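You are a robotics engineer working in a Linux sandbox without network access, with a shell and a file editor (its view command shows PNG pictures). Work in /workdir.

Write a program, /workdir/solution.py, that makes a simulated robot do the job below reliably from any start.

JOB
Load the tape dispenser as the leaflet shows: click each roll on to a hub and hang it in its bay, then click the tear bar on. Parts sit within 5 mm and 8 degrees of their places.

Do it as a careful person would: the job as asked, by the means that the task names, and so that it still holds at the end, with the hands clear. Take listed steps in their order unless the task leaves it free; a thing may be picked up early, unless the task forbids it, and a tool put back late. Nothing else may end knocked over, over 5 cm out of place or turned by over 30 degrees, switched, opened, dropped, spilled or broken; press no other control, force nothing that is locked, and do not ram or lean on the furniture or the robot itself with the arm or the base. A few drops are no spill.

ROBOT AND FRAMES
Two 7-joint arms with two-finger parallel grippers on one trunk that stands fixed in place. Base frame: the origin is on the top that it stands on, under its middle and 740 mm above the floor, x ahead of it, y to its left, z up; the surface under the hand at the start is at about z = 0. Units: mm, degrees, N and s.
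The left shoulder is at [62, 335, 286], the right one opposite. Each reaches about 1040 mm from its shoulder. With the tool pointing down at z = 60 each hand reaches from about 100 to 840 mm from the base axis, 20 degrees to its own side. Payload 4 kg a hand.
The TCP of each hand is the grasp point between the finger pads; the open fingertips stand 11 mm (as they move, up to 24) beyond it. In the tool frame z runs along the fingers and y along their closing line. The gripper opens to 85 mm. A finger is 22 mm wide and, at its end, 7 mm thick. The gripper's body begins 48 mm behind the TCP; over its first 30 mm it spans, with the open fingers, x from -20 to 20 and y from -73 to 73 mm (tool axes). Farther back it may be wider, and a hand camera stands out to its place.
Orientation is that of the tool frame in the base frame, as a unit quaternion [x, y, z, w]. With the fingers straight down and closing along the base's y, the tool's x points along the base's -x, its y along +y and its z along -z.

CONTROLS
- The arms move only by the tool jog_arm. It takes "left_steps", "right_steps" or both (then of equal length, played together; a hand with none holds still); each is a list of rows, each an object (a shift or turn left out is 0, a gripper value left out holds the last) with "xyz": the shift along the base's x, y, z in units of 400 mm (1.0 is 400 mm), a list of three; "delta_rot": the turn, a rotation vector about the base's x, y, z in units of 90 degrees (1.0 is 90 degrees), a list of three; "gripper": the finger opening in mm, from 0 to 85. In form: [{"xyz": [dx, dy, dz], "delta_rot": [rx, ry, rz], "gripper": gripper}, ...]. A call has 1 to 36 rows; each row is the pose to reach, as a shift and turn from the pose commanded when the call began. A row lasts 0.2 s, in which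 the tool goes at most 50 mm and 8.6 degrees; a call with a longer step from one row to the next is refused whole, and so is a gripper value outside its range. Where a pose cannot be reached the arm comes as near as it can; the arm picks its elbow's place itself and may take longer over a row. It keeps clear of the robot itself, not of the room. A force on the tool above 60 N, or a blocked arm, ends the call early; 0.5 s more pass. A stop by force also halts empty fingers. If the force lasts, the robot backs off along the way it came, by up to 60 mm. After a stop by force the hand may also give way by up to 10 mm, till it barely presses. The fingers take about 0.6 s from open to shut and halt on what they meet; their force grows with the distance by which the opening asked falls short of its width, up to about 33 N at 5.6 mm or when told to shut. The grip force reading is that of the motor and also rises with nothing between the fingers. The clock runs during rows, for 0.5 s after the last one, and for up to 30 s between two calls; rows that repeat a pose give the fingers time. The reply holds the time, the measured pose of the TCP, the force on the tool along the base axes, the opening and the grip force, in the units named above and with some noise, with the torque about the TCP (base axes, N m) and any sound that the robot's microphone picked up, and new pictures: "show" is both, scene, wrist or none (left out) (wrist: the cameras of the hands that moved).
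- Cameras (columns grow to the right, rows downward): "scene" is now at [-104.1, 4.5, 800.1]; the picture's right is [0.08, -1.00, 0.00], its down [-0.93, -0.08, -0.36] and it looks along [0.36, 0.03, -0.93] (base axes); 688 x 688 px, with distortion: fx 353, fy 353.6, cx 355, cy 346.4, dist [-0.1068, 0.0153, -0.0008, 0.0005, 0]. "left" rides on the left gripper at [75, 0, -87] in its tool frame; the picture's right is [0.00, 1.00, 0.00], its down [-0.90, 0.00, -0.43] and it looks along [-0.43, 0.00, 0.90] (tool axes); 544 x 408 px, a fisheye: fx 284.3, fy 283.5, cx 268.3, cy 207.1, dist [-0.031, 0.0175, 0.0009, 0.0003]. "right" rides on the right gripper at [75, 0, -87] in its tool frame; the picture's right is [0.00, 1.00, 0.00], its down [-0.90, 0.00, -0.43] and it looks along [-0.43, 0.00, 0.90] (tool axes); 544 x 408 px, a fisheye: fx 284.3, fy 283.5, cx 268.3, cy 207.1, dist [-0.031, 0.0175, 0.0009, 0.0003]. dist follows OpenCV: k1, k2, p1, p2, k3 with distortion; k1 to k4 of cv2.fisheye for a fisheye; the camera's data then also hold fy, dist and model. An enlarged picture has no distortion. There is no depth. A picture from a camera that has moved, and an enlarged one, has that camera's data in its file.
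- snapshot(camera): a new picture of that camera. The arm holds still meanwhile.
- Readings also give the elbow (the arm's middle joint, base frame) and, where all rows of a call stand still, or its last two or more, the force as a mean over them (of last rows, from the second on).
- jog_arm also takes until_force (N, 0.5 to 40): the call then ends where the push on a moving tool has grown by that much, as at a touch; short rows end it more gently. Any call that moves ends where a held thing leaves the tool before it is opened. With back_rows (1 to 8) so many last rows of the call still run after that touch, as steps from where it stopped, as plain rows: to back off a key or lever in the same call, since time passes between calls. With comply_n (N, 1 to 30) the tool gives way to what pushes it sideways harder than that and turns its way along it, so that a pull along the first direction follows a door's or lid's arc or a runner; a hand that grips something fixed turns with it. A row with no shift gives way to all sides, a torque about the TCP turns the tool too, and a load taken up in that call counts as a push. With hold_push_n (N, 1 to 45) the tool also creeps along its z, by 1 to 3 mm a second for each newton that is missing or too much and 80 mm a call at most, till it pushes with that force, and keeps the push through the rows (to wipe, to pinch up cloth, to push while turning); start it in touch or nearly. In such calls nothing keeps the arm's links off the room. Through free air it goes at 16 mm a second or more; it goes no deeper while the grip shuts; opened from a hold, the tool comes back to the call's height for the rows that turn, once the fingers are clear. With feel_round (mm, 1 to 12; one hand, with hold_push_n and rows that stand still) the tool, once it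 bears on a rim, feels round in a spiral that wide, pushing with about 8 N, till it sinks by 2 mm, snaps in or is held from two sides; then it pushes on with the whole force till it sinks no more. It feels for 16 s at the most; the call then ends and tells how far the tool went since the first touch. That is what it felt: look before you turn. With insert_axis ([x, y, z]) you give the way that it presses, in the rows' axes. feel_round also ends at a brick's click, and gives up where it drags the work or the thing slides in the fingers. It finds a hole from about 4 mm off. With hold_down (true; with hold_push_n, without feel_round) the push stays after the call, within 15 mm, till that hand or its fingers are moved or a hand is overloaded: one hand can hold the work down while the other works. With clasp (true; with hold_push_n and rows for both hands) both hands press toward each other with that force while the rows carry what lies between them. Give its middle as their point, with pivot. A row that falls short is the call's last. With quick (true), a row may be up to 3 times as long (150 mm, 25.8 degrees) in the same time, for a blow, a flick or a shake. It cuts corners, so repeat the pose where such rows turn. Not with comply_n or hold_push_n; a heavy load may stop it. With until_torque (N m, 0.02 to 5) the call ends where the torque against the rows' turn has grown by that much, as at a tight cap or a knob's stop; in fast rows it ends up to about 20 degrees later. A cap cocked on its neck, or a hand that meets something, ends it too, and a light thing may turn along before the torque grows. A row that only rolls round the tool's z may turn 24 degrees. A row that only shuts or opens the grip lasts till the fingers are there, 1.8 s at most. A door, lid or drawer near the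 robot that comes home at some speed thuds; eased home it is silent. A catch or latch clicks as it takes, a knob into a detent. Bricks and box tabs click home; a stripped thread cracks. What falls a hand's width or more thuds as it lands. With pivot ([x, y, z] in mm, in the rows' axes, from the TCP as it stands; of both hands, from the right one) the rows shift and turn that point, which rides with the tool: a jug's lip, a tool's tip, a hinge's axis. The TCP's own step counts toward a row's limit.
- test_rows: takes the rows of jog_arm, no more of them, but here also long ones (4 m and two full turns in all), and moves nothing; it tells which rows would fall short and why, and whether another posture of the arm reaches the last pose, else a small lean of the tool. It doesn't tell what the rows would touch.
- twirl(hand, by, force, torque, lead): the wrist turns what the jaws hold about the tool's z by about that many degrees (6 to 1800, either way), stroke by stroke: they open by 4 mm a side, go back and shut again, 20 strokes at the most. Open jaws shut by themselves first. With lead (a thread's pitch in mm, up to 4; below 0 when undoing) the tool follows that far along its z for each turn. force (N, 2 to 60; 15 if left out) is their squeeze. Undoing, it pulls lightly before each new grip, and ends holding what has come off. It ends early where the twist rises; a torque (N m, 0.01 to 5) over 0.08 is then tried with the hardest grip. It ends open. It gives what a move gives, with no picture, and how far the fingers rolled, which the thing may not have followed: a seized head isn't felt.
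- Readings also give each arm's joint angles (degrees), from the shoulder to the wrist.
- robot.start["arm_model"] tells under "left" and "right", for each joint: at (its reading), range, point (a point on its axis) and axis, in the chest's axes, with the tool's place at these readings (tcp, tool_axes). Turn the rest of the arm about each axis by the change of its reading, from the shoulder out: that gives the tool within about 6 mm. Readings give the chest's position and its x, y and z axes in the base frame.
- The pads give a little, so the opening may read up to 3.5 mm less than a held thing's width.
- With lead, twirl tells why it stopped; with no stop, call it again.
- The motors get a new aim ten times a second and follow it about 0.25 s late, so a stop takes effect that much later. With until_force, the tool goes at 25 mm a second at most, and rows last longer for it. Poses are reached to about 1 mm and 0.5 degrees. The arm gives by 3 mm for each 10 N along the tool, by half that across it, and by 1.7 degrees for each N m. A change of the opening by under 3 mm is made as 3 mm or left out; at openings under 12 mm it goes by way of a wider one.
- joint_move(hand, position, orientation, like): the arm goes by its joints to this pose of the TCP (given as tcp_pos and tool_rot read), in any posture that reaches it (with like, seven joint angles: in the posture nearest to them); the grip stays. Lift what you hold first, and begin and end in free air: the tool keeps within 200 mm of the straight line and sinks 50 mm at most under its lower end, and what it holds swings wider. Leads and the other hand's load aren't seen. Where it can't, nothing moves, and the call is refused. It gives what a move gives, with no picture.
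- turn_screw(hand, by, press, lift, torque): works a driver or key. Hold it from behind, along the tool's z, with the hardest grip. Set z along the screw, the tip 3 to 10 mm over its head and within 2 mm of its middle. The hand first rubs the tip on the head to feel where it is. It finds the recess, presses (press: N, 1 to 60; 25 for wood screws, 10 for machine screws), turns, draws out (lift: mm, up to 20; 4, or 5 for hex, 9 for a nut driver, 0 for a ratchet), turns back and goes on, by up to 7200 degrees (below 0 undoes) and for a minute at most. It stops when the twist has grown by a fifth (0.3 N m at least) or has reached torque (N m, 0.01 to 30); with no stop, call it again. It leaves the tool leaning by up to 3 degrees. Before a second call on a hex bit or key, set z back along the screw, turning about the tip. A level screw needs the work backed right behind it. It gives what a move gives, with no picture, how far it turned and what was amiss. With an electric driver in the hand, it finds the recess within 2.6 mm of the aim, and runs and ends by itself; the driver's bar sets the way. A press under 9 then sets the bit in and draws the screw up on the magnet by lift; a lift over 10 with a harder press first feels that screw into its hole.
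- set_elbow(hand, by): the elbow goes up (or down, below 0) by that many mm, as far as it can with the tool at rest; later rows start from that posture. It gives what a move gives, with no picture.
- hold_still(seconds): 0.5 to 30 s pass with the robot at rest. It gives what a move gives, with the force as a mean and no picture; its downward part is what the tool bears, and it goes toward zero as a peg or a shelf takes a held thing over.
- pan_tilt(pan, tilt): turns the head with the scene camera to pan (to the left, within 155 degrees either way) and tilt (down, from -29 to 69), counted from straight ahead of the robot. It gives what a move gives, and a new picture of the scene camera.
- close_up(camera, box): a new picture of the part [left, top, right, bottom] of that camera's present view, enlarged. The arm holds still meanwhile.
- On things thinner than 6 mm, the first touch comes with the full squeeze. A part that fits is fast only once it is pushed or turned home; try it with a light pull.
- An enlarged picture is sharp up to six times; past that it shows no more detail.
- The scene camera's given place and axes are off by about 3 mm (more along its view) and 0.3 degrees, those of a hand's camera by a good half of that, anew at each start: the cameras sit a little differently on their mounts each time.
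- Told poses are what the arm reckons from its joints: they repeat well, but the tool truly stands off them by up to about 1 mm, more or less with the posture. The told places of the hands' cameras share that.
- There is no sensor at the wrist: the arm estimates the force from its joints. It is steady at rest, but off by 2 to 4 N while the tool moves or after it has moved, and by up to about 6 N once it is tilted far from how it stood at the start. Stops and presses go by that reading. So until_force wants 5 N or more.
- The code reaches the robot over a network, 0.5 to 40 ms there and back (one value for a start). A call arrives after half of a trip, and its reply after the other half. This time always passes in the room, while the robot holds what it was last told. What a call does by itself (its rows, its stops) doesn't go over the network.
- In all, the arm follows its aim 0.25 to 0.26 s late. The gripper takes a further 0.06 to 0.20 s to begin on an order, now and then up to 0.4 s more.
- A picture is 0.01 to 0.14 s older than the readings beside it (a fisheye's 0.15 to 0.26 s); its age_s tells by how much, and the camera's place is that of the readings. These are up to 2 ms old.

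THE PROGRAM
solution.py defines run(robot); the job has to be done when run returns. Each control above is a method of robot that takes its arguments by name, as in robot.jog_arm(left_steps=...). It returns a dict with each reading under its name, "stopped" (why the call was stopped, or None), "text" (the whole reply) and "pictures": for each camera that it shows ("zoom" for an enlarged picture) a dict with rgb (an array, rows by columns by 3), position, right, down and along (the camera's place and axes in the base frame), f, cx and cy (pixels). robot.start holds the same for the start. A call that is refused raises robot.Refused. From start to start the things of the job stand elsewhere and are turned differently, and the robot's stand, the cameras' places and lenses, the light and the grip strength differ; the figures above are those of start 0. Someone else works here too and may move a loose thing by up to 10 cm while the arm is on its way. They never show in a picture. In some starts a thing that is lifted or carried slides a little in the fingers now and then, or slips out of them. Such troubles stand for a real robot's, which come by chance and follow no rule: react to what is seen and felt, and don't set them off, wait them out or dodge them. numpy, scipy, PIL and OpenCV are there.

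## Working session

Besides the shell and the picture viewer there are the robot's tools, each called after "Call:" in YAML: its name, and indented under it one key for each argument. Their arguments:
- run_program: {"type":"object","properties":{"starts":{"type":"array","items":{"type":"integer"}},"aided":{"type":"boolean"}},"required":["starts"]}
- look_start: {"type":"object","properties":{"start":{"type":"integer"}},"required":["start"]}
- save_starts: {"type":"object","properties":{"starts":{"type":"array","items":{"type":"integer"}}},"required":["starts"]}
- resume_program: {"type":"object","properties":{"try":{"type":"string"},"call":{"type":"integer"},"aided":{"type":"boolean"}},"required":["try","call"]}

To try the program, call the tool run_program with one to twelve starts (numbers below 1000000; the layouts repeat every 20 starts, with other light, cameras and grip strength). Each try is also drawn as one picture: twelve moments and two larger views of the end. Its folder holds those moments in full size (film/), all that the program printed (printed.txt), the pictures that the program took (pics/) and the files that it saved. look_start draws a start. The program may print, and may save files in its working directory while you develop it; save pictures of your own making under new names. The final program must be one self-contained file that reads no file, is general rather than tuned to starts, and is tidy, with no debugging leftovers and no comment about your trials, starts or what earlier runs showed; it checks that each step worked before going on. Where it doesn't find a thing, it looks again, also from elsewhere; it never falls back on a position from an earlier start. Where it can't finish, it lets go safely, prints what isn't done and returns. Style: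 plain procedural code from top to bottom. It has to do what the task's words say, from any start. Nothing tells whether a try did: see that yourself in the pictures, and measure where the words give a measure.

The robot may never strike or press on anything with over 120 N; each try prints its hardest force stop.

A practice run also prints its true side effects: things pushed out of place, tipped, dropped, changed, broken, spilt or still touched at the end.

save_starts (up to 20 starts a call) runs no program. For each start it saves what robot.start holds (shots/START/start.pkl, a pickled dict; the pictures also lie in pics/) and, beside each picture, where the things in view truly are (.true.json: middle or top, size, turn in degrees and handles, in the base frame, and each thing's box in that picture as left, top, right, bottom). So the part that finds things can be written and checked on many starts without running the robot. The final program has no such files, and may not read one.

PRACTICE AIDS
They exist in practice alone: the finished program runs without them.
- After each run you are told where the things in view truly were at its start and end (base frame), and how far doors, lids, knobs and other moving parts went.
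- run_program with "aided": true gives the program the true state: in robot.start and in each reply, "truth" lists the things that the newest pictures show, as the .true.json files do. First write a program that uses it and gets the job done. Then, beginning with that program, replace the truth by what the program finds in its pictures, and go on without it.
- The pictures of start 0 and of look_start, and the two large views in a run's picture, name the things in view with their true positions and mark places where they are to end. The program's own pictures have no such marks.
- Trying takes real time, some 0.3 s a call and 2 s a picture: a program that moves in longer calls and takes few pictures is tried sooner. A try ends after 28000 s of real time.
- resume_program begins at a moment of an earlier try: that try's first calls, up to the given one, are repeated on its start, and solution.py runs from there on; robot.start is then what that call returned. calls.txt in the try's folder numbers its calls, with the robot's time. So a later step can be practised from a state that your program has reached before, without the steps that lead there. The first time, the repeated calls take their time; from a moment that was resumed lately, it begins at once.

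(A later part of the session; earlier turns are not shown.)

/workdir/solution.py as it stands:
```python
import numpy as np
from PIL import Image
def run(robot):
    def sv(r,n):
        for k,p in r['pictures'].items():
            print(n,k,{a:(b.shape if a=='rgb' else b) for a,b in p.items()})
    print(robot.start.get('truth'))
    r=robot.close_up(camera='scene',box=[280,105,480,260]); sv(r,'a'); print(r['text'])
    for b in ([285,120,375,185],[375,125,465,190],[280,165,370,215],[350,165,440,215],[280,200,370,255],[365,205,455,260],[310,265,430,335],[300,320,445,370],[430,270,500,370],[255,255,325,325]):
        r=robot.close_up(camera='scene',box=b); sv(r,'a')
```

```bash
cd /workdir; ls runs/002_start4 runs/002_start4/pics; head -c 3500 runs/002_start4/printed.txt; python3 -c "
from PIL import Image
import glob
fs=sorted(glob.glob('runs/002_start4/pics/*zoom*.png'));print(fs)
for g,idx in enumerate([(1,2,3,4),(5,6,7,8)]):
    M=Image.new('RGB',(1376,1376))
    for k,i in enumerate(idx): M.paste(Image.open(fs[i]),((k%2)*688,(k//2)*688))
    M.save(f'v/z{g}.png')
"
```

```text
runs/002_start4:
calls.txt
film
film.png
pics
printed.txt
solution.py

runs/002_start4/pics:
000_left.json
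000_left.png
000_right.json
000_right.png
000_scene.json
000_scene.png
001_zoom.json
001_zoom.png
002_zoom.json
002_zoom.png
003_zoom.json
003_zoom.png
004_zoom.json
004_zoom.png
005_zoom.json
005_zoom.png
006_zoom.json
006_zoom.png
007_zoom.json
007_zoom.png
008_zoom.json
008_zoom.png
009_zoom.json
009_zoom.png
010_zoom.json
010_zoom.png
011_zoom.json
011_zoom.png
[{'name': 'tape dispenser', 'centre': [317.0, 12.0, 27.0], 'size': [228.0, 100.0, 54.0], 'yaw': -95.0, 'tilt': 0, 'foot_top_z': [0.0, 54.0]}, {'name': 'tape hub', 'centre': [248.0, 232.0, 19.0], 'size': [36.0, 36.0, 37.0], 'yaw': -117.0, 'tilt': 0, 'foot_top_z': [0.0, 37.0]}, {'name': 'tape hub', 'centre': [149.0, 246.0, 19.0], 'size': [36.0, 36.0, 37.0], 'yaw': -103.0, 'tilt': 0, 'foot_top_z': [0.0, 37.0]}, {'name': 'tape hub', 'centre': [405.0, 260.0, 19.0], 'size': [36.0, 36.0, 37.0], 'yaw': 147.0, 'tilt': 0, 'foot_top_z': [0.0, 37.0]}, {'name': 'tape hub', 'centre': [109.0, 169.0, 19.0], 'size': [36.0, 36.0, 37.0], 'yaw': 9.0, 'tilt': 0, 'foot_top_z': [0.0, 37.0]}, {'name': 'tape hub', 'centre': [415.0, -138.0, 19.0], 'size': [36.0, 36.0, 37.0], 'yaw': 178.0, 'tilt': 0, 'foot_top_z': [0.0, 37.0]}, {'name': 'pink starry tape roll', 'centre': [312.0, -174.0, 10.0], 'size': [49.0, 49.0, 19.0], 'yaw': -80.0, 'tilt': 0, 'foot_top_z': [0.0, 19.0]}, {'name': 'yellow starry tape roll', 'centre': [319.0, 205.0, 10.0], 'size': [47.0, 47.0, 19.0], 'yaw': -93.0, 'tilt': 0, 'foot_top_z': [0.0, 19.0]}, {'name': 'green starry tape roll', 'centre': [424.0, 27.0, 10.0], 'size': [50.0, 50.0, 19.0], 'yaw': -31.0, 'tilt': 0, 'foot_top_z': [0.0, 19.0]}, {'name': 'blue starry tape roll', 'centre': [101.0, 16.0, 10.0], 'size': [48.0, 48.0, 19.0], 'yaw': 179.0, 'tilt': 0, 'foot_top_z': [0.0, 19.0]}, {'name': 'black starry tape roll',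 'centre': [288.0, 340.0, 10.0], 'size': [49.0, 49.0, 19.0], 'yaw': 39.0, 'tilt': 0, 'foot_top_z': [0.0, 19.0]}, {'name': 'copper tear bar', 'centre': [309.0, -232.0, 6.0], 'size': [216.0, 14.0, 11.0], 'yaw': -180.0, 'tilt': 0, 'foot_top_z': [0.0, 11.0]}, {'name': 'tape leaflet', 'centre': [578.0, 17.0, 133.0], 'size': [420.0, 193.0, 265.0], 'yaw': -88.0, 'tilt': 0, 'foot_top_z': [0.0, 265.0]}, {'name': 'letter e block', 'centre': [429.0, -352.0, 12.0], 'size': [19.0, 26.0, 23.0], 'yaw': -92.0, 'tilt': 0, 'foot_top_z': [0.0, 23.0]}, {'name': 'letter r block', 'centre': [367.0, -352.0, 12.0], 'size': [21.0, 26.0, 23.0], 'yaw': -90.0, 'tilt': 0, 'foot_top_z': [0.0, 23.0]}, {'name': 'red line lock', 'centre': [305.0, -352.0, 10.0], 'size': [16.0, 26.0, 19.0], 'yaw': -90.0, 'tilt': 0, 'foot_top_z': [0.0, 19.0]}]
a zoom {'position': array([-104.3,    4.1,  800. ]), 'right': array([ 0.0746, -0.9972,  0.    ]), 'down': array([-0.9294, -0.0695, -0.3624]), 'along': array([ 0.3613,  0.027 , -0.932 ]), 'f': 1251.2, 'cx': 257.0, 'cy': 901.2, 'age_s': 0.1, 'rgb': (688, 688, 3)}
3.27 times; it has an f, cx and cy of its own
a zoom {'position': array([-104.3,    4.1,  800. ]), 'right': array([ 0.0746, -0.9972,  0.    ]), 'down': array([-0.9294, -0.0695, -0.3624]), 'along': array([ 0.3614,  0.027 , -0.932 ]), 'f': 2812.7, 'cx': 536.3, 'cy': 1811.0, 'age_s': 0.106, 'rgb': (688, 688, 3)}
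a zoom {'position': array([-104.3,    4.1,  800. ]), 'right': array([ 0.0746, -0.9972,  0.    ]), 'down': array([-0.9294, -0.0695, -0.3624]), 'along': array([ 0.3613,  0.027 , -0.932 ]), 'f': 2786.1, 'cx': -148.1, 'cy': 1761.8, 'age_s': 0.103, 'rgb': (688, 688, 3)}
a zoom {'position': array([-104.3,    4.1,  800. ]), 'right': array([ 0.0746, -0.9972,  0.    ]), 'down': array([-0.9294, -0.0695, -0.3624]), 'along': array([ 0.3613,  0.027 , -0.932 ]), 'f': 2848.8, 'cx': 574.2, 'cy': 1529.8, 'age_s': 0.076, 'rgb': (688, 688, 3)}
a zoom {'position': array([-104.3,    4.1,  800. ]), 'right': array([ 0.0746, -0.9972,  0.    ]), 'down': array([-0.9294, -0.0695, -0.3624]['runs/002_start4/pics/001_zoom.png', 'runs/002_start4/pics/002_zoom.png', 'runs/002_start4/pics/003_zoom.png', 'runs/002_start4/pics/004_zoom.png', 'runs/002_start4/pics/005_zoom.png', 'runs/002_start4/pics/006_zoom.png', 'runs/002_start4/pics/007_zoom.png', 'runs/002_start4/pics/008_zoom.png', 'runs/002_start4/pics/009_zoom.png', 'runs/002_start4/pics/010_zoom.png', 'runs/002_start4/pics/011_zoom.png']
```

View /workdir/v/z0.png

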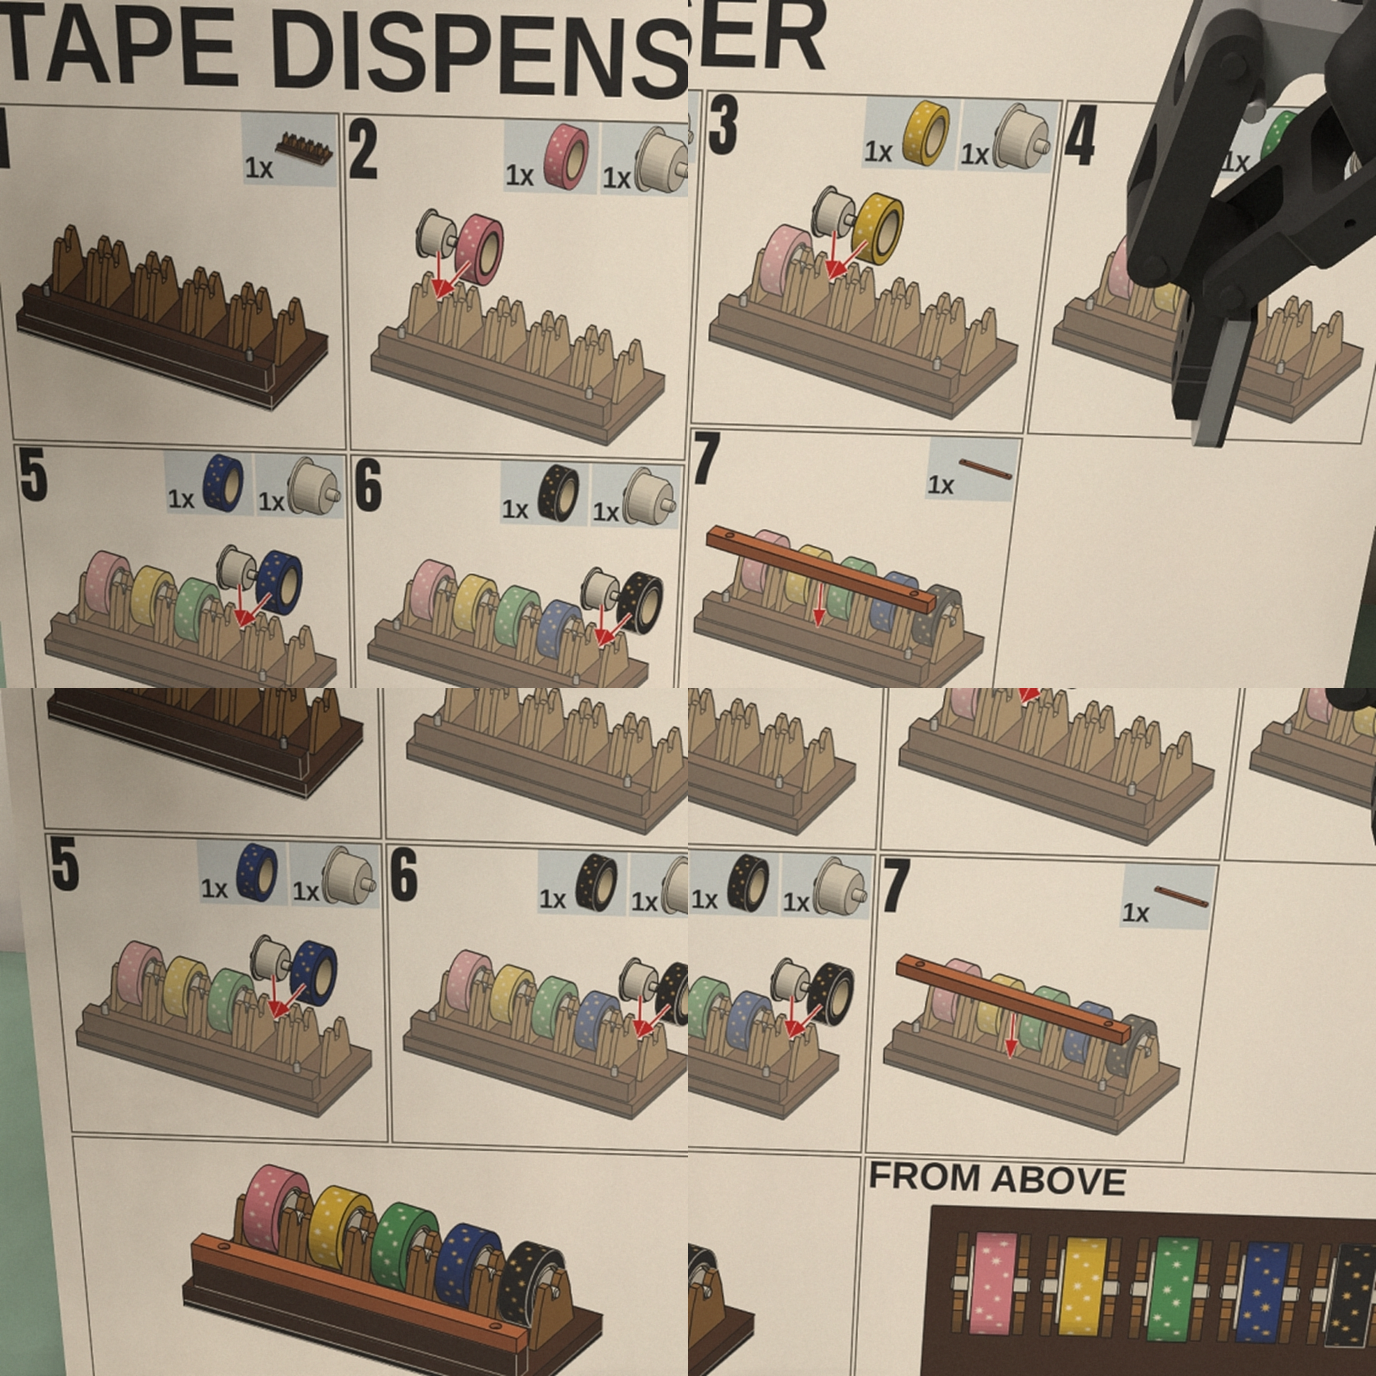

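View /workdir/v/z1.png

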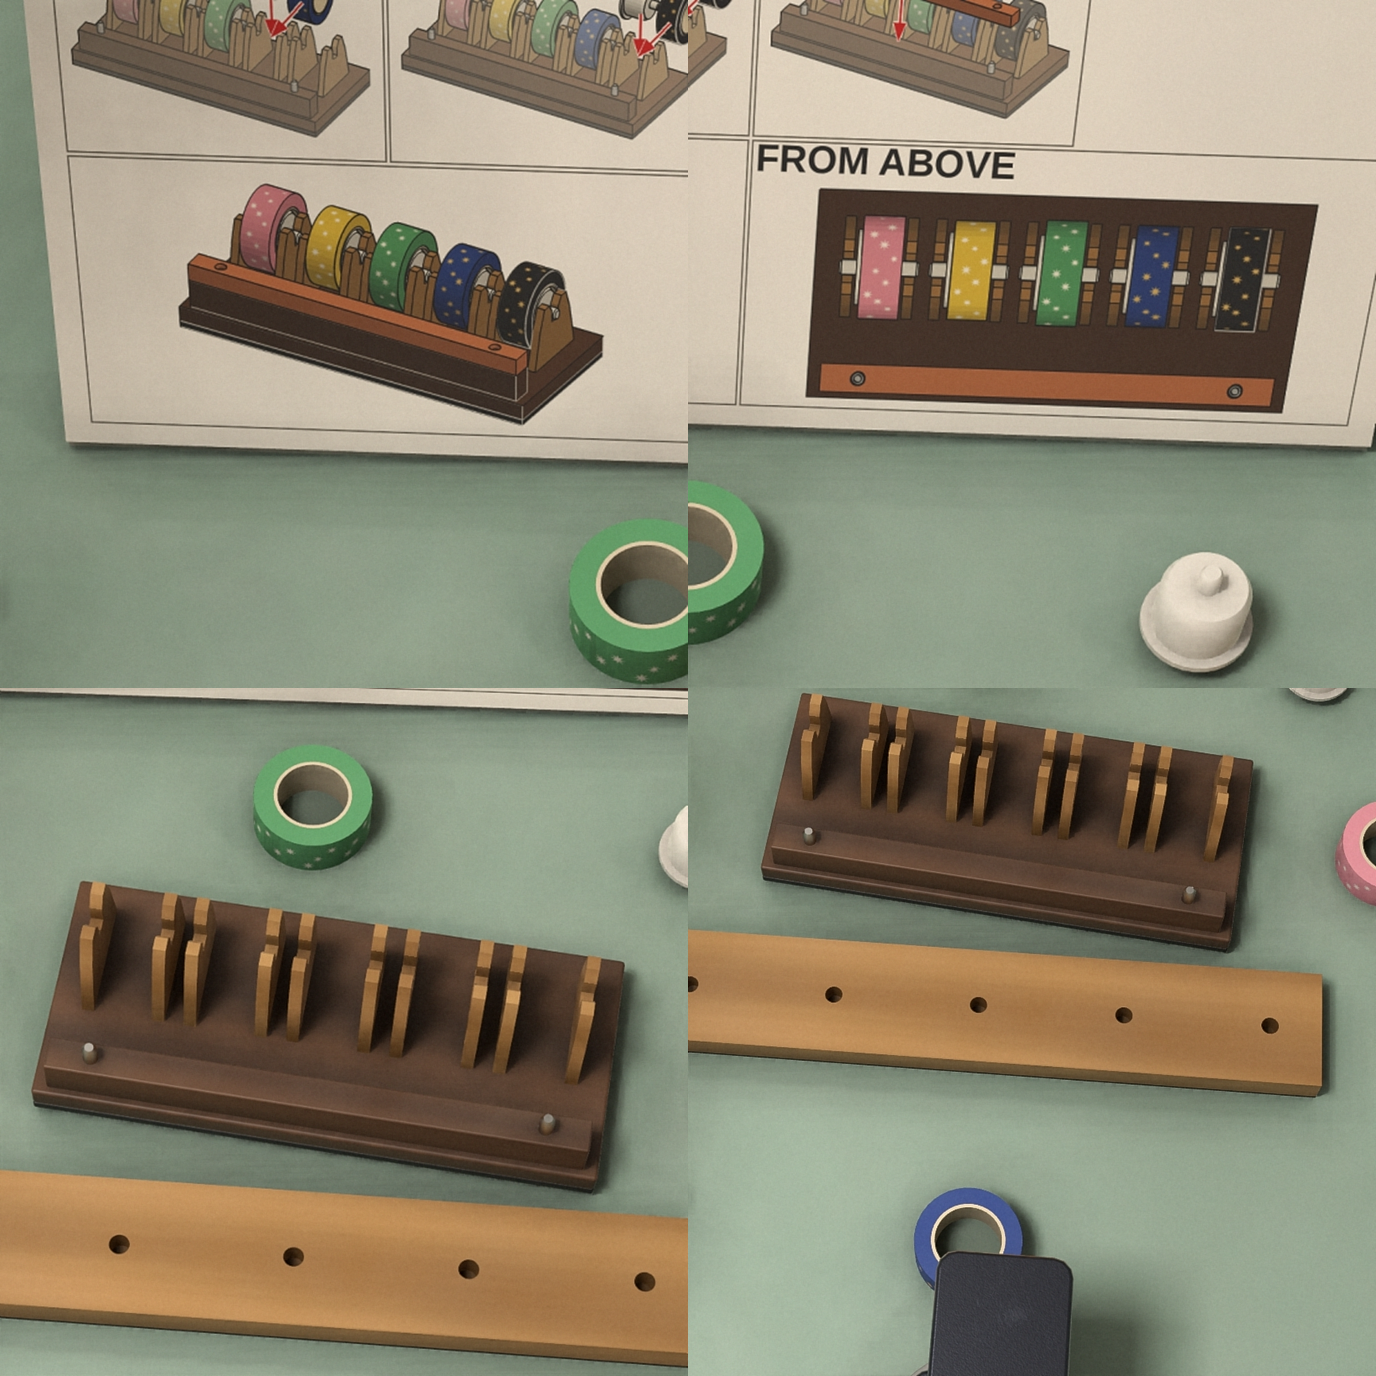

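```bash
cd /workdir; cat > lib0.py <<'E'
import numpy as np
from scipy.spatial.transform import Rotation as Rot
DOWN=Rot.from_quat([0,1,0,0])
def rz(a): return Rot.from_euler('z',a,degrees=True)
def rx(a): return Rot.from_euler('x',a,degrees=True)
def ry(a): return Rot.from_euler('y',a,degrees=True)
class Arm:
    def __init__(s,robot,h):
        s.robot=robot;s.h=h;s.r=robot.start
        s.p=np.array(s.r[h+'_tcp_pos'],float);s.R=Rot.from_quat(s.r[h+'_tool_rot'])
    def go(s,p=None,R=None,g=None,step=45,rs=8,hold=0,**kw):
        p=s.p if p is None else np.array(p,float);R=s.R if R is None else R
        d=p-s.p;w=(R*s.R.inv()).as_rotvec(degrees=True)
        n=max(1,int(np.ceil(max(np.linalg.norm(d)/step,np.linalg.norm(w)/rs))))
        if n+hold>36:
            s.go(s.p+d/2,Rot.from_rotvec(w/2,degrees=True)*s.R,g,step,rs)
            return s.go(p,R,g,step,rs,hold,**kw)
        rows=[]
        for i in list(range(1,n+1))+[n]*hold:
            row={'xyz':list(d*i/n/400),'delta_rot':list(w*i/n/90)}
            if g is not None: row['gripper']=g
            rows.append(row)
        s.r=s.robot.jog_arm(**{s.h+'_steps':rows},**kw)
        s.p=p;s.R=R
        if s.r['stopped'] or 'hold_push_n' in kw or 'comply_n' in kw:
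            s.p=np.array(s.r[s.h+'_tcp_pos'],float);s.R=Rot.from_quat(s.r[s.h+'_tool_rot'])
        print('go',s.h,np.round(p,1),'->',s.r[s.h+'_tcp_pos'],s.r[s.h+'_tool_rot'],'F',s.r[s.h+'_contact_force'],'T',s.r[s.h+'_ft_torque'],'g',s.r[s.h+'_grip_width'],s.r[s.h+'_grip_force'],s.r['stopped'],[ (k,v) for k,v in s.r.items() if 'sound' in k or 'heard' in k], 't',s.r['time_s'])
        return s.r
def proj_fish(c,P):
    d=np.array(P,float)-c['position'];x,y,z=d@c['right'],d@c['down'],d@c['along']
    r=np.hypot(x,y);t=np.arctan2(r,z);k=c['dist'];td=t*(1+k[0]*t**2+k[1]*t**4+k[2]*t**6+k[3]*t**8)
    return np.array([c['cx']+c['f']*td*x/r,c['cy']+c['fy']*td*y/r])
def zoom(robot,h,P,half):
    c=robot.snapshot(camera=h)['pictures'][h]
    u,v=proj_fish(c,P);d=np.linalg.norm(np.array(P)-c['position']);w=c['f']*half/d
    return robot.close_up(camera=h,box=[max(0,u-w),max(0,v-w*.75),min(543,u+w),min(407,v+w*.75)])
E
cat lib0.py > solution.py; cat >> solution.py <<'E'
def run(robot):
    L=Arm(robot,'left');R=Arm(robot,'right')
    # side views with the left hand: tool tilted about x
    L.go([317,12,200],DOWN); zoom(robot,'left',[317,12,27],130)
    L.go([392,12,130],DOWN); zoom(robot,'left',[317,12,27],130)
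    L.go([392,102,100],DOWN); zoom(robot,'left',[317,102,27],60)
    L.go([248,232,110],DOWN); zoom(robot,'left',[248,232,19],35)
    L.go([248,290,200],DOWN)
    # camera looks nearly level at the hub at 405,260 from +y
    R1=rx(-40)*rz(-90)*DOWN
    print(R1.as_matrix())
    L.go([405,300,150],R1)
    L.go([405,280,80],R1); zoom(robot,'left',[405,260,19],35)
    L.go([317,170,150],R1)
    L.go([317,150,100],R1); zoom(robot,'left',[317,112,30],70)
    L.go([317,170,250],R1)
    R.go([400,-232,120],DOWN); zoom(robot,'right',[309,-232,6],130)
    R.go([400,-232,60],DOWN); zoom(robot,'right',[400,-232,6],30);zoom(robot,'right',[312,-174,10],40)
    print(R.r.keys()); print(R.r['text'])
E
```

```text
(no output)
```

Call:
run_program:
  starts: [4]
  aided: true

```text
start 4: the program ran to its end; ended at 20 s after 30 calls; force stops 0; side effects: none; picture: runs/003_start4/film.png
truly, at the start (base frame, mm): tape dispenser middle [317.0, 12.0, 27.0], turned -95.0 degrees; tape hub middle [248.0, 232.0, 19.0], turned -117.0 degrees; tape hub middle [149.0, 246.0, 19.0], turned -103.0 degrees; tape hub middle [405.0, 260.0, 19.0], turned 147.0 degrees; tape hub middle [109.0, 169.0, 19.0], turned 9.0 degrees; tape hub middle [415.0, -138.0, 19.0], turned 178.0 degrees; pink starry tape roll middle [312.0, -174.0, 10.0], turned -80.0 degrees; yellow starry tape roll middle [319.0, 205.0, 10.0], turned -93.0 degrees; green starry tape roll middle [424.0, 27.0, 10.0], turned -31.0 degrees; blue starry tape roll middle [101.0, 16.0, 10.0], turned 179.0 degrees; black starry tape roll middle [288.0, 340.0, 10.0], turned 39.0 degrees; copper tear bar middle [309.0, -232.0, 6.0], turned -180.0 degrees; tape leaflet middle [578.0, 17.0, 133.0], turned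 -88.0 degrees; letter e block middle [429.0, -352.0, 12.0], turned -92.0 degrees; letter r block middle [367.0, -352.0, 12.0], turned -90.0 degrees; red line lock middle [305.0, -352.0, 10.0], turned -90.0 degrees
truly, at the end (base frame, mm): tape dispenser middle [317.0, 12.0, 27.0], turned -95.0 degrees; tape hub middle [248.0, 232.0, 19.0], turned -117.0 degrees; tape hub middle [149.0, 246.0, 19.0], turned -103.0 degrees; tape hub middle [405.0, 260.0, 19.0], turned 147.0 degrees; tape hub middle [109.0, 169.0, 19.0], turned 9.0 degrees; tape hub middle [415.0, -138.0, 19.0], turned 178.0 degrees; pink starry tape roll middle [312.0, -174.0, 10.0], turned -80.0 degrees; yellow starry tape roll middle [319.0, 205.0, 10.0], turned -93.0 degrees; green starry tape roll middle [424.0, 27.0, 10.0], turned -31.0 degrees; blue starry tape roll middle [101.0, 16.0, 10.0], turned 179.0 degrees; black starry tape roll middle [288.0, 340.0, 10.0], turned 39.0 degrees; copper tear bar middle [309.0, -232.0, 6.0], turned -180.0 degrees; letter e block middle [429.0, -352.0, 12.0], turned -92.0 degrees; letter r block middle [367.0, -352.0, 12.0], turned -90.0 degrees; red line lock middle [305.0, -352.0, 10.0], turned -90.0 degrees; figure one block middle [429.0, -415.0, 12.0], turned -100.0 degrees
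.3, -0.4] T [-0.06, -0.21, -0.23] g 85.3 0.0 None [] t 9.8
[[-1.38777878e-16  1.00000000e+00 -5.55111512e-17]
 [ 7.66044443e-01  8.32667268e-17 -6.42787610e-01]
 [-6.42787610e-01 -1.66533454e-16 -7.66044443e-01]]
go left [405. 300. 150.] -> [381.2, 297.8, 157.3] [0.584, 0.754, -0.212, 0.212] F [1.2, 2.4, -0.4] T [-0.58, 0.35, -0.37] g 85.3 0.0 None [] t 13.1
go left [405. 280.  80.] -> [379.9, 292.9, 144.8] [0.584, 0.754, -0.213, 0.213] F [1.6, 1.6, 0.5] T [-0.31, 0.38, -0.36] g 85.3 0.0 None [] t 14.0
go left [317. 170. 150.] -> [292.5, 183.1, 213.9] [0.584, 0.755, -0.209, 0.213] F [2.1, 1.9, 0.1] T [-0.23, 0.58, -0.42] g 85.3 0.0 None [] t 15.4
go left [317. 150. 100.] -> [291.8, 163.0, 165.0] [0.584, 0.754, -0.213, 0.213] F [1.8, 0.7, 0.3] T [-0.21, 0.35, -0.33] g 85.3 0.0 None [] t 16.5
go left [317. 170. 250.] -> [292.0, 182.5, 314.6] [0.584, 0.754, -0.213, 0.213] F [2.7, 0.3, -0.2] T [-0.14, 0.38, -0.79] g 85.3 0.0 None [] t 17.9
go right [ 400. -232.  120.] -> [399.9, -231.7, 120.1] [0.0, 1.0, 0.001, 0.0] F [0.6, 1.8, 0.1] T [-0.35, 0.04, -0.03] g 85.3 0.0 None [] t 19.4
go right [ 400. -232.   60.] -> [399.4, -232.3, 60.1] [0.0, 1.0, 0.0, -0.001] F [1.3, 0.6, 1.4] T [-0.15, 0.1, 0.09] g 85.3 0.1 None [] t 20.4
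dict_keys(['stopped', 'text', 'time_s', 'left_tcp_pos', 'left_tool_rot', 'left_contact_force', 'left_ft_torque', 'left_grip_width', 'left_grip_force', 'left_joint angles', 'left_elbow', 'right_tcp_pos', 'right_tool_rot', 'right_contact_force', 'right_ft_torque', 'right_grip_width', 'right_grip_force', 'right_joint angles', 'right_elbow', "right joints allow a turn about the tool's z of", 'chest position', 'chest axes', 'head pan, tilt', 'truth', 'pictures'])
time_s: 20.4
left_tcp_pos: [292.6, 182.8, 314.7]
left_tool_rot: [0.584, 0.754, -0.213, 0.213]
left_contact_force: [2.1, 0.9, 0.6]
left_ft_torque: [-0.16, 0.34, -0.77]
left_grip_width: 85.3
left_grip_force: 0.1
left_joint angles: [-38.6, 76.3, -149.7, 124.1, 52.2, 92.4, 149.6]
left_elbow: [368.0, 598.0, 388.8]
right_tcp_pos: [399.4, -232.3, 60.1]
right_tool_rot: [0.0, 1.0, 0.0, -0.001]
right_contact_force: [1.3, 0.6, 1.4]
right_ft_torque: [-0.15, 0.1, 0.09]
right_grip_width: 85.3
right_grip_force: 0.1
right_joint angles: [-3.9, 33.5, -27.0, 122.2, 29.3, 30.6, 135.2]
right_elbow: [288.9, -352.0, 637.9]
right joints allow a turn about the tool's z of: [360.0, -80.0]
chest position: [-0.0, 0.1, 285.7]
chest axes: [[1.0, 0.0, 0.0], [0.0, 1.0, 0.0], [0.0, 0.0, 1.0]]
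head pan, tilt: [4.3, 68.8]
```

```bash
cd /workdir; cat runs/003_start4/calls.txt | cut -c1-260; head -12 runs/003_start4/printed.txt; cat > mont.py <<'E'
import sys,glob
from PIL import Image,ImageDraw
def mont(fs,out,cols=3,scale=1):
    ims=[Image.open(f).convert('RGB') for f in fs]
    w=max(i.width for i in ims);h=max(i.height for i in ims)
    M=Image.new('RGB',(w*cols,h*((len(ims)+cols-1)//cols)))
    for k,i in enumerate(ims):
        ImageDraw.Draw(i).text((3,3),fs[k].split('/')[-1],fill=(255,0,0))
        M.paste(i,((k%cols)*w,(k//cols)*h))
    if scale!=1: M=M.resize((int(M.width*scale),int(M.height*scale)),Image.LANCZOS)
    M.save(out)
if __name__=='__main__':
    mont(sys.argv[4:],sys.argv[1],int(sys.argv[2]),float(sys.argv[3]))
E
python3 mont.py v/m.png 3 1 runs/003_start4/pics/*zoom.png
```

```text
1 2.9 s jog_arm
2 2.9 s snapshot
3 3.0 s close_up
4 4.8 s jog_arm
5 4.9 s snapshot
6 4.9 s close_up
7 6.8 s jog_arm
8 6.8 s snapshot
9 6.8 s close_up
10 8.4 s jog_arm
11 8.4 s snapshot
12 8.4 s close_up
13 9.8 s jog_arm
14 13.1 s jog_arm
15 14.0 s jog_arm
16 14.0 s snapshot
17 14.1 s close_up
18 15.4 s jog_arm
19 16.5 s jog_arm
20 16.5 s snapshot
21 16.5 s close_up
22 17.9 s jog_arm
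23 19.4 s jog_arm
24 19.4 s snapshot
25 19.4 s close_up
26 20.4 s jog_arm
27 20.4 s snapshot
28 20.4 s close_up
29 20.4 s snapshot
30 20.4 s close_up
go left [317.  12. 200.] -> [318.0, 13.2, 200.0] [0.001, 1.0, 0.0, 0.001] F [-0.5, 0.1, 0.1] T [0.05, -0.27, 0.01] g 85.3 0.1 None [] t 2.9
go left [392.  12. 130.] -> [391.7, 12.3, 129.9] [0.001, 1.0, 0.0, 0.001] F [-0.9, -0.8, 1.6] T [0.05, -0.13, -0.14] g 85.3 0.0 None [] t 4.8
go left [392. 102. 100.] -> [391.8, 101.5, 99.1] [0.001, 1.0, 0.0, 0.001] F [-1.5, 0.1, 1.0] T [-0.08, -0.34, 0.03] g 85.3 0.0 None [] t 6.8
go left [248. 232. 110.] -> [247.9, 231.8, 109.7] [0.001, 1.0, -0.001, 0.003] F [0.7, 0.2, -0.6] T [0.08, -0.04, -0.19] g 85.3 0.0 None [] t 8.4
go left [248. 290. 200.] -> [247.7, 289.6, 199.4] [0.001, 1.0, -0.002, 0.002] F [0.0, 0.3, -0.4] T [-0.06, -0.21, -0.23] g 85.3 0.0 None [] t 9.8
[[-1.38777878e-16  1.00000000e+00 -5.55111512e-17]
 [ 7.66044443e-01  8.32667268e-17 -6.42787610e-01]
 [-6.42787610e-01 -1.66533454e-16 -7.66044443e-01]]
go left [405. 300. 150.] -> [381.2, 297.8, 157.3] [0.584, 0.754, -0.212, 0.212] F [1.2, 2.4, -0.4] T [-0.58, 0.35, -0.37] g 85.3 0.0 None [] t 13.1
go left [405. 280.  80.] -> [379.9, 292.9, 144.8] [0.584, 0.754, -0.213, 0.213] F [1.6, 1.6, 0.5] T [-0.31, 0.38, -0.36] g 85.3 0.0 None [] t 14.0
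go left [317. 170. 150.] -> [292.5, 183.1, 213.9] [0.584, 0.755, -0.209, 0.213] F [2.1, 1.9, 0.1] T [-0.23, 0.58, -0.42] g 85.3 0.0 None [] t 15.4
go left [317. 150. 100.] -> [291.8, 163.0, 165.0] [0.584, 0.754, -0.213, 0.213] F [1.8, 0.7, 0.3] T [-0.21, 0.35, -0.33] g 85.3 0.0 None [] t 16.5
```

View /workdir/v/m.png

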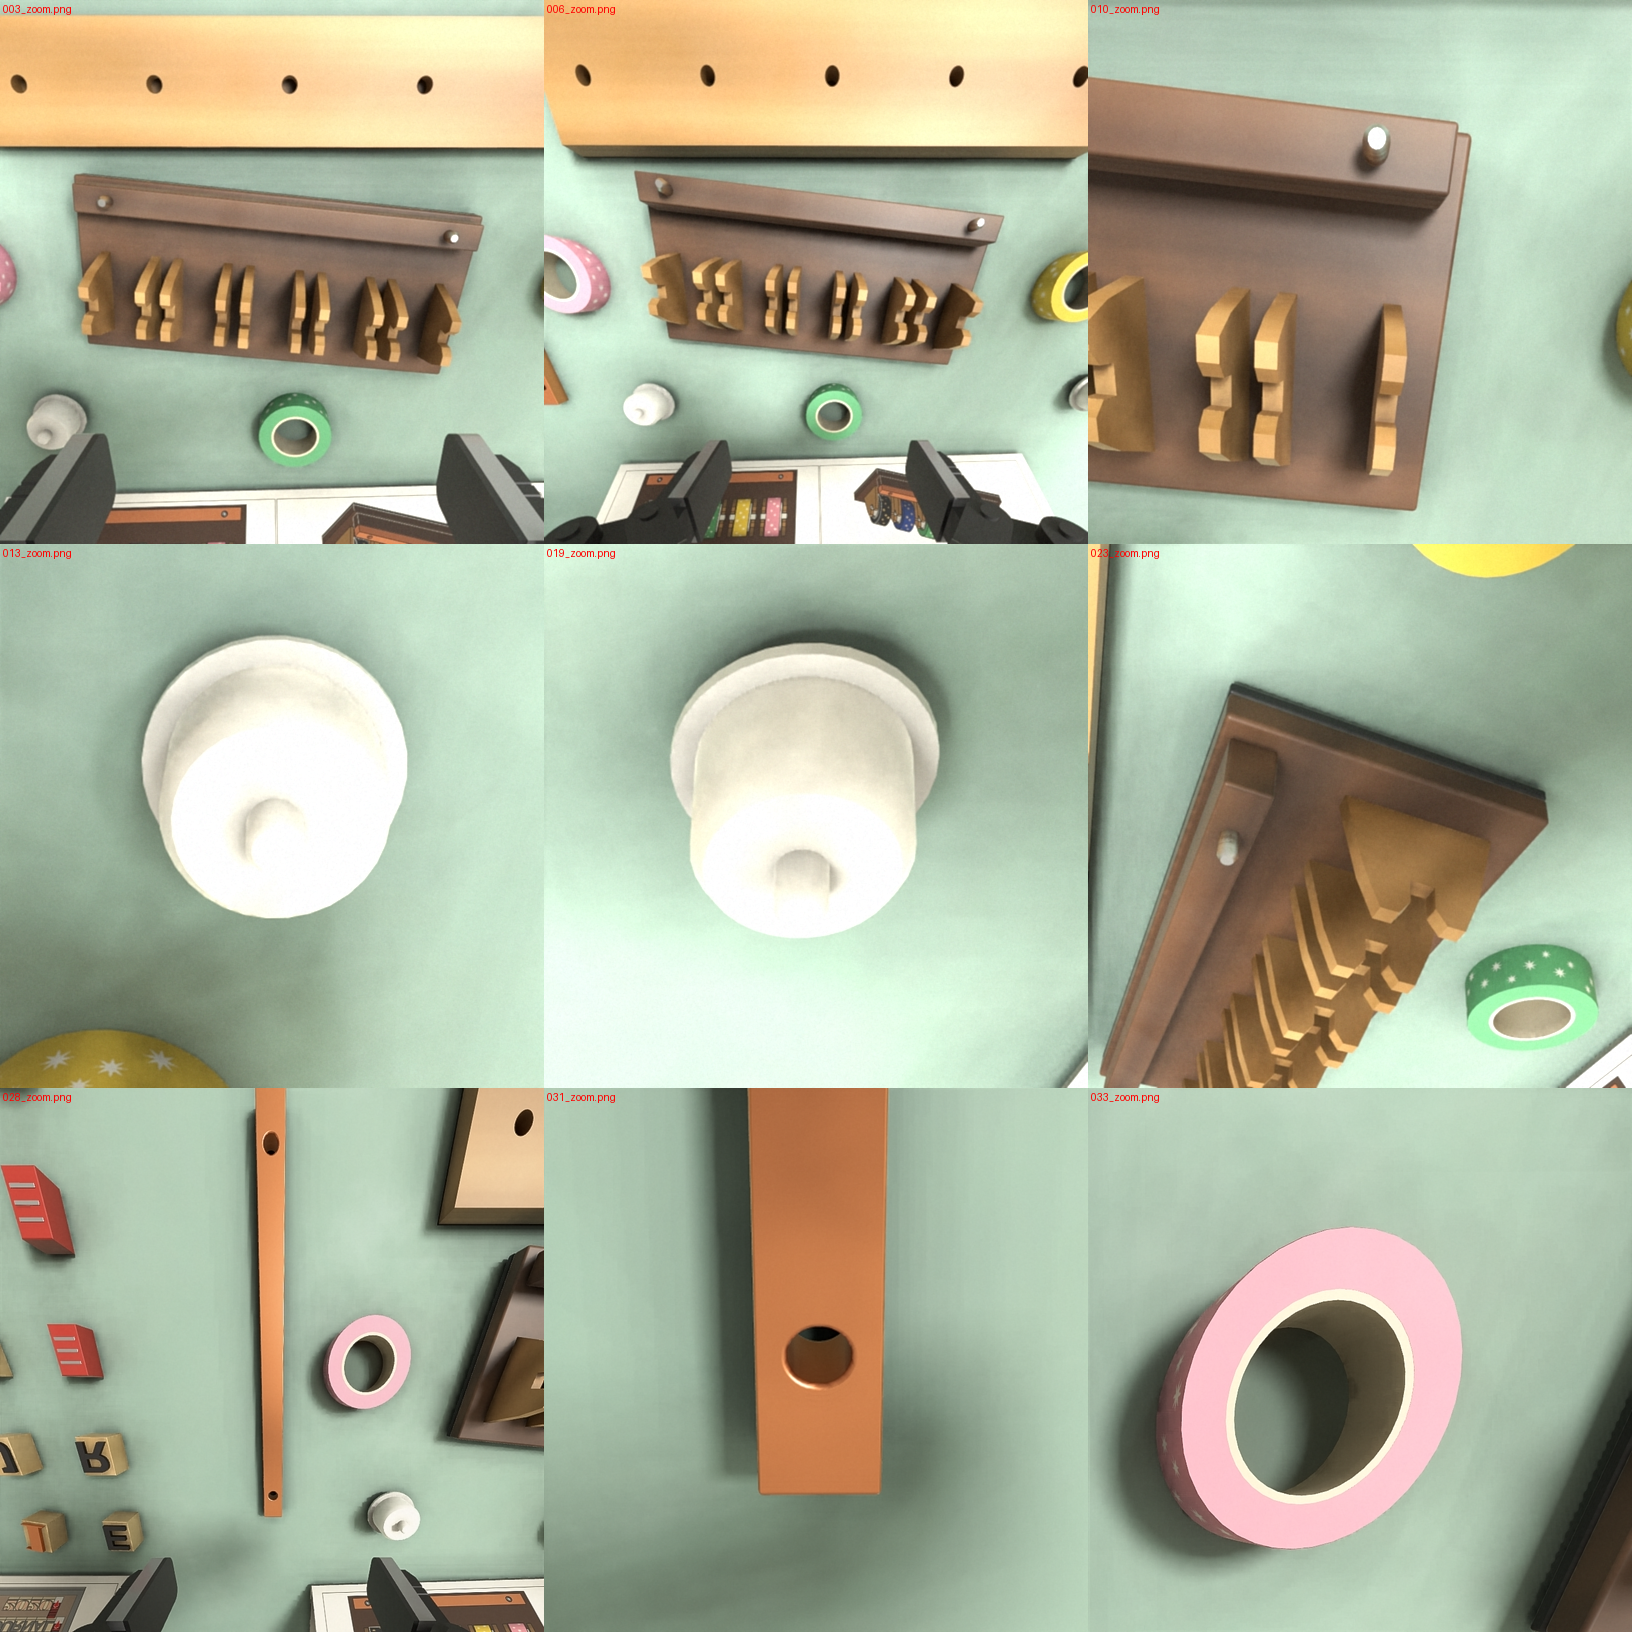

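```bash
cd /workdir; grep -h -o '{"name": "hub holder[^}]*}' shots/*/pics/*.true.json | sort -u; grep -h -o '{"name": "t[a-z]* leaflet[^}]*}' shots/{1,9}/pics/*.true.json | sort -u
cat lib0.py > solution.py; cat >> solution.py <<'E'
def proj_rad(c,P):
    import cv2
    d=np.array(P,float)-c['position'];q=np.array([[d@c['right'],d@c['down'],d@c['along']]])
    return cv2.projectPoints(q,np.zeros(3),np.zeros(3),np.array([[c['f'],0,c['cx']],[0,c['fy'],c['cy']],[0,0,1]]),c['dist'])[0].ravel()
def short(r): return '\n'.join(l for l in r['text'].split('\n') if not l.startswith(('left_','right_','chest','head')))
def run(robot):
    L=Arm(robot,'left');R=Arm(robot,'right')
    r=robot.test_rows(left_steps=[{'xyz':[0,0,-.1],'delta_rot':[0,0,-1.5]}]);print(r.keys(),r['text'])
    r=robot.test_rows(left_steps=[{'xyz':[0,0,-.1],'delta_rot':[0,0,1]}]);print(r['text'])
    r=robot.test_rows(left_steps=[{'xyz':[-.5,-.5,-.1]},{'xyz':[-1,-.5,-.6]},{'xyz':[2,-.5,-.6]}]);print(r['text'])
    L.go([350,450,350])
    c=robot.start['pictures']['scene']
    P=np.array([330,-30,280.])
    v=P-c['position'];v/=np.linalg.norm(v)
    z=np.array([0,1.,0]);z-=v*(z@v);z/=np.linalg.norm(z)
    for y in (-v,np.cross(v,z)):
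        Rm=Rot.from_matrix(np.c_[np.cross(y,z),y,z])
        r=robot.joint_move(hand='right',position=list(P+z*60),orientation=list(Rm.as_quat()));print(r['text'])
        R.p=P+z*60;R.R=Rm
        u=proj_rad(c,P)
        for g in (85,48,0):
            R.go(g=g,hold=3)
            robot.close_up(camera='scene',box=[u[0]-60,u[1]-70,u[0]+100,u[1]+70])
    R.go([350,-300,350],rz(-60)*DOWN,85)
    # side view of a hub
    R1=rx(35)*rz(90)*DOWN
    L.go([415,-138,200],rz(90)*DOWN)
    print(short(L.r))
    R1=rz(90)*ry(-45)*DOWN
    print(R1.as_matrix())
    L.go([400,170,200],rz(90)*DOWN)
    L.go([405,240,150],R1); print(short(L.r))
    L.go([405,225,75],R1); zoom(robot,'left',[405,260,19],35)
E
```

```text
{"name": "hub holder", "centre": [265.0, 20.0, 8.0], "size": [320.0, 56.0, 16.0], "yaw": -90.0, "tilt": 0, "foot_top_z": [0.0, 16.0], "box": [137, 39, 416, 86]}
{"name": "hub holder", "centre": [265.0, 20.0, 8.0], "size": [320.0, 56.0, 16.0], "yaw": -90.0, "tilt": 0, "foot_top_z": [0.0, 16.0], "box": [246, -10, 466, 57]}
{"name": "hub holder", "centre": [265.0, 20.0, 8.0], "size": [320.0, 56.0, 16.0], "yaw": -90.0, "tilt": 0, "foot_top_z": [0.0, 16.0], "box": [261, 314, 389, 351]}
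{"name": "hub holder", "centre": [265.0, 20.0, 8.0], "size": [320.0, 56.0, 16.0], "yaw": -90.0, "tilt": 0, "foot_top_z": [0.0, 16.0], "box": [279, 335, 428, 368]}
{"name": "hub holder", "centre": [265.0, 20.0, 8.0], "size": [320.0, 56.0, 16.0], "yaw": -90.0, "tilt": 0, "foot_top_z": [0.0, 16.0], "box": [34, 0, 257, 82]}
{"name": "hub holder", "centre": [265.0, 20.0, 8.0], "size": [320.0, 56.0, 16.0], "yaw": -90.0, "tilt": 0, "foot_top_z": [0.0, 16.0], "box": [419, -22, 571, 77]}
{"name": "hub holder", "centre": [271.0, 142.0, 8.0], "size": [320.0, 56.0, 16.0], "yaw": -89.0, "tilt": 0, "foot_top_z": [0.0, 16.0], "box": [100, 20, 341, 78]}
{"name": "hub holder", "centre": [271.0, 142.0, 8.0], "size": [320.0, 56.0, 16.0], "yaw": -89.0, "tilt": 0, "foot_top_z": [0.0, 16.0], "box": [256, 298, 392, 339]}
{"name": "hub holder", "centre": [271.0, 142.0, 8.0], "size": [320.0, 56.0, 16.0], "yaw": -89.0, "tilt": 0, "foot_top_z": [0.0, 16.0], "box": [350, 10, 521, 88]}
{"name": "tape leaflet", "centre": [624.0, 116.0, 133.0], "size": [420.0, 193.0, 265.0], "yaw": -91.0, "tilt": 0, "foot_top_z": [0.0, 265.0], "box": [272, 103, 459, 247]}
{"name": "tape leaflet", "centre": [624.0, 116.0, 133.0], "size": [420.0, 193.0, 265.0], "yaw": -91.0, "tilt": 0, "foot_top_z": [0.0, 265.0], "box": [293, 184, 555, 386]}
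{"name": "tape leaflet", "centre": [624.0, 116.0, 133.0], "size": [420.0, 193.0, 265.0], "yaw": -91.0, "tilt": 0, "foot_top_z": [0.0, 265.0], "box": [50, 209, 372, 413]}
{"name": "type leaflet", "centre": [574.0, -420.0, 133.0], "size": [420.0, 193.0, 265.0], "yaw": -90.0, "tilt": 0, "foot_top_z": [0.0, 265.0], "box": [-50, 131, 295, 409]}
{"name": "type leaflet", "centre": [574.0, -420.0, 133.0], "size": [420.0, 193.0, 265.0], "yaw": -90.0, "tilt": 0, "foot_top_z": [0.0, 265.0], "box": [-52, 206, 130, 379]}
{"name": "type leaflet", "centre": [574.0, -420.0, 133.0], "size": [420.0, 193.0, 265.0], "yaw": -90.0, "tilt": 0, "foot_top_z": [0.0, 265.0], "box": [515, 190, 736, 362]}
```

Call:
run_program:
  starts: [4]

```text
start 4: the program ran to its end; ended at 39 s after 25 calls; force stops 0; side effects: none; picture: runs/004_start4/film.png
truly, at the start (base frame, mm): tape dispenser middle [317.0, 12.0, 27.0], turned -95.0 degrees; tape hub middle [248.0, 232.0, 19.0], turned -117.0 degrees; tape hub middle [149.0, 246.0, 19.0], turned -103.0 degrees; tape hub middle [405.0, 260.0, 19.0], turned 147.0 degrees; tape hub middle [109.0, 169.0, 19.0], turned 9.0 degrees; tape hub middle [415.0, -138.0, 19.0], turned 178.0 degrees; pink starry tape roll middle [312.0, -174.0, 10.0], turned -80.0 degrees; yellow starry tape roll middle [319.0, 205.0, 10.0], turned -93.0 degrees; green starry tape roll middle [424.0, 27.0, 10.0], turned -31.0 degrees; blue starry tape roll middle [101.0, 16.0, 10.0], turned 179.0 degrees; black starry tape roll middle [288.0, 340.0, 10.0], turned 39.0 degrees; copper tear bar middle [309.0, -232.0, 6.0], turned -180.0 degrees; tape leaflet middle [578.0, 17.0, 133.0], turned -88.0 degrees; letter e block middle [429.0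, -352.0, 12.0], turned -92.0 degrees; letter r block middle [367.0, -352.0, 12.0], turned -90.0 degrees; red line lock middle [305.0, -352.0, 10.0], turned -90.0 degrees
truly, at the end (base frame, mm): tape dispenser middle [317.0, 12.0, 27.0], turned -95.0 degrees; tape hub middle [248.0, 232.0, 19.0], turned -117.0 degrees; tape hub middle [149.0, 246.0, 19.0], turned -103.0 degrees; tape hub middle [405.0, 260.0, 19.0], turned 147.0 degrees; tape hub middle [109.0, 169.0, 19.0], turned 9.0 degrees; tape hub middle [415.0, -138.0, 19.0], turned 178.0 degrees; pink starry tape roll middle [312.0, -174.0, 10.0], turned -80.0 degrees; yellow starry tape roll middle [319.0, 205.0, 10.0], turned -93.0 degrees; green starry tape roll middle [424.0, 27.0, 10.0], turned -31.0 degrees; blue starry tape roll middle [101.0, 16.0, 10.0], turned 179.0 degrees; black starry tape roll middle [288.0, 340.0, 10.0], turned 39.0 degrees; copper tear bar middle [309.0, -232.0, 6.0], turned -180.0 degrees; tape leaflet middle [578.0, 17.0, 133.0], turned -88.0 degrees; hub holder middle [215.0, 20.0, 8.0], turned -90.0 degrees; letter r block middle [367.0, -352.0, 12.0], turned -90.0 degrees; red line lock middle [305.0, -352.0, 10.0], turned -90.0 degrees
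 277.5] [-0.233, 0.682, 0.649, 0.246] F [2.5, 0.8, -0.5] T [-0.04, -0.1, 0.52] g 48.3 0.0 None [] t 14.6
go right [331.9  29.9 277.7] -> [331.8, 29.5, 277.5] [-0.233, 0.681, 0.649, 0.246] F [2.5, 0.9, -0.5] T [-0.04, -0.1, 0.51] g 0.0 27.5 None [] t 16.4
time_s: 21.1
left_tcp_pos: [350.1, 449.9, 349.7]
left_tool_rot: [0.001, 1.0, 0.0, 0.001]
left_contact_force: [0.6, -0.6, 0.7]
left_ft_torque: [0.12, -0.05, 0.05]
left_grip_width: 85.3
left_grip_force: 0.1
left_joint angles: [-87.8, 33.8, -106.0, 96.8, 32.4, 93.0, 160.7]
left_elbow: [54.9, 558.7, 638.9]
right_tcp_pos: [332.2, 29.7, 277.9]
right_tool_rot: [0.315, 0.649, 0.631, -0.284]
right_contact_force: [2.8, 1.9, -0.5]
right_ft_torque: [-0.02, -0.06, 0.5]
right_grip_width: 0.0
right_grip_force: 27.0
right_joint angles: [-31.7, 66.9, -65.9, 139.1, -115.4, 33.3, -117.4]
right_elbow: [381.9, -540.0, 456.0]
chest position: [-0.0, 0.1, 285.7]
chest axes: [[1.0, 0.0, 0.0], [0.0, 1.0, 0.0], [0.0, 0.0, 1.0]]
head pan, tilt: [4.3, 68.8]
go right [331.9  29.9 277.7] -> [332.2, 29.7, 277.9] [0.315, 0.649, 0.631, -0.284] F [2.8, 2.0, -0.4] T [-0.03, -0.07, 0.5] g 85.3 0.1 None [] t 23.1
go right [331.9  29.9 277.7] -> [332.2, 29.7, 277.9] [0.315, 0.649, 0.631, -0.284] F [2.7, 2.0, -0.5] T [-0.02, -0.06, 0.5] g 48.3 0.0 None [] t 24.9
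go right [331.9  29.9 277.7] -> [332.2, 29.7, 277.9] [0.315, 0.649, 0.631, -0.284] F [2.8, 2.0, -0.4] T [-0.03, -0.06, 0.51] g 0.0 26.8 None [] t 26.6
go right [ 350. -300.  350.] -> [349.8, -300.0, 350.4] [0.499, 0.866, 0.001, -0.001] F [1.4, 1.0, -0.2] T [-0.08, 0.19, 0.0] g 85.3 0.1 None [] t 30.6
go left [ 415. -138.  200.] -> [415.1, -137.8, 199.6] [0.708, -0.706, 0.0, 0.0] F [-0.3, -0.9, 0.8] T [0.06, -0.19, 0.08] g 85.3 0.1 None [] t 34.3
time_s: 34.3
left joints allow a turn about the tool's z of: [170.0, -230.0]
[[-1.38777878e-16 -1.00000000e+00  1.11022302e-16]
 [-7.07106781e-01  1.94289029e-16  7.07106781e-01]
 [-7.07106781e-01  0.00000000e+00 -7.07106781e-01]]
go left [400. 170. 200.] -> [399.6, 170.9, 199.8] [0.707, -0.707, 0.002, 0.0] F [-1.1, -1.0, 1.3] T [0.04, -0.41, -0.01] g 85.3 0.0 None [] t 36.4
go left [405. 240. 150.] -> [404.9, 240.0, 149.9] [0.655, -0.652, -0.269, -0.271] F [-2.3, -0.4, 2.3] T [0.0, -0.51, -0.03] g 85.3 0.0 None [] t 38.1
time_s: 38.1
left joints allow a turn about the tool's z of: [180.0, -310.0]
go left [405. 225.  75.] -> [405.5, 225.1, 74.0] [0.654, -0.652, -0.271, -0.272] F [-2.1, -1.6, 1.8] T [-0.08, -0.38, -0.04] g 85.3 0.0 None [] t 39.0
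```

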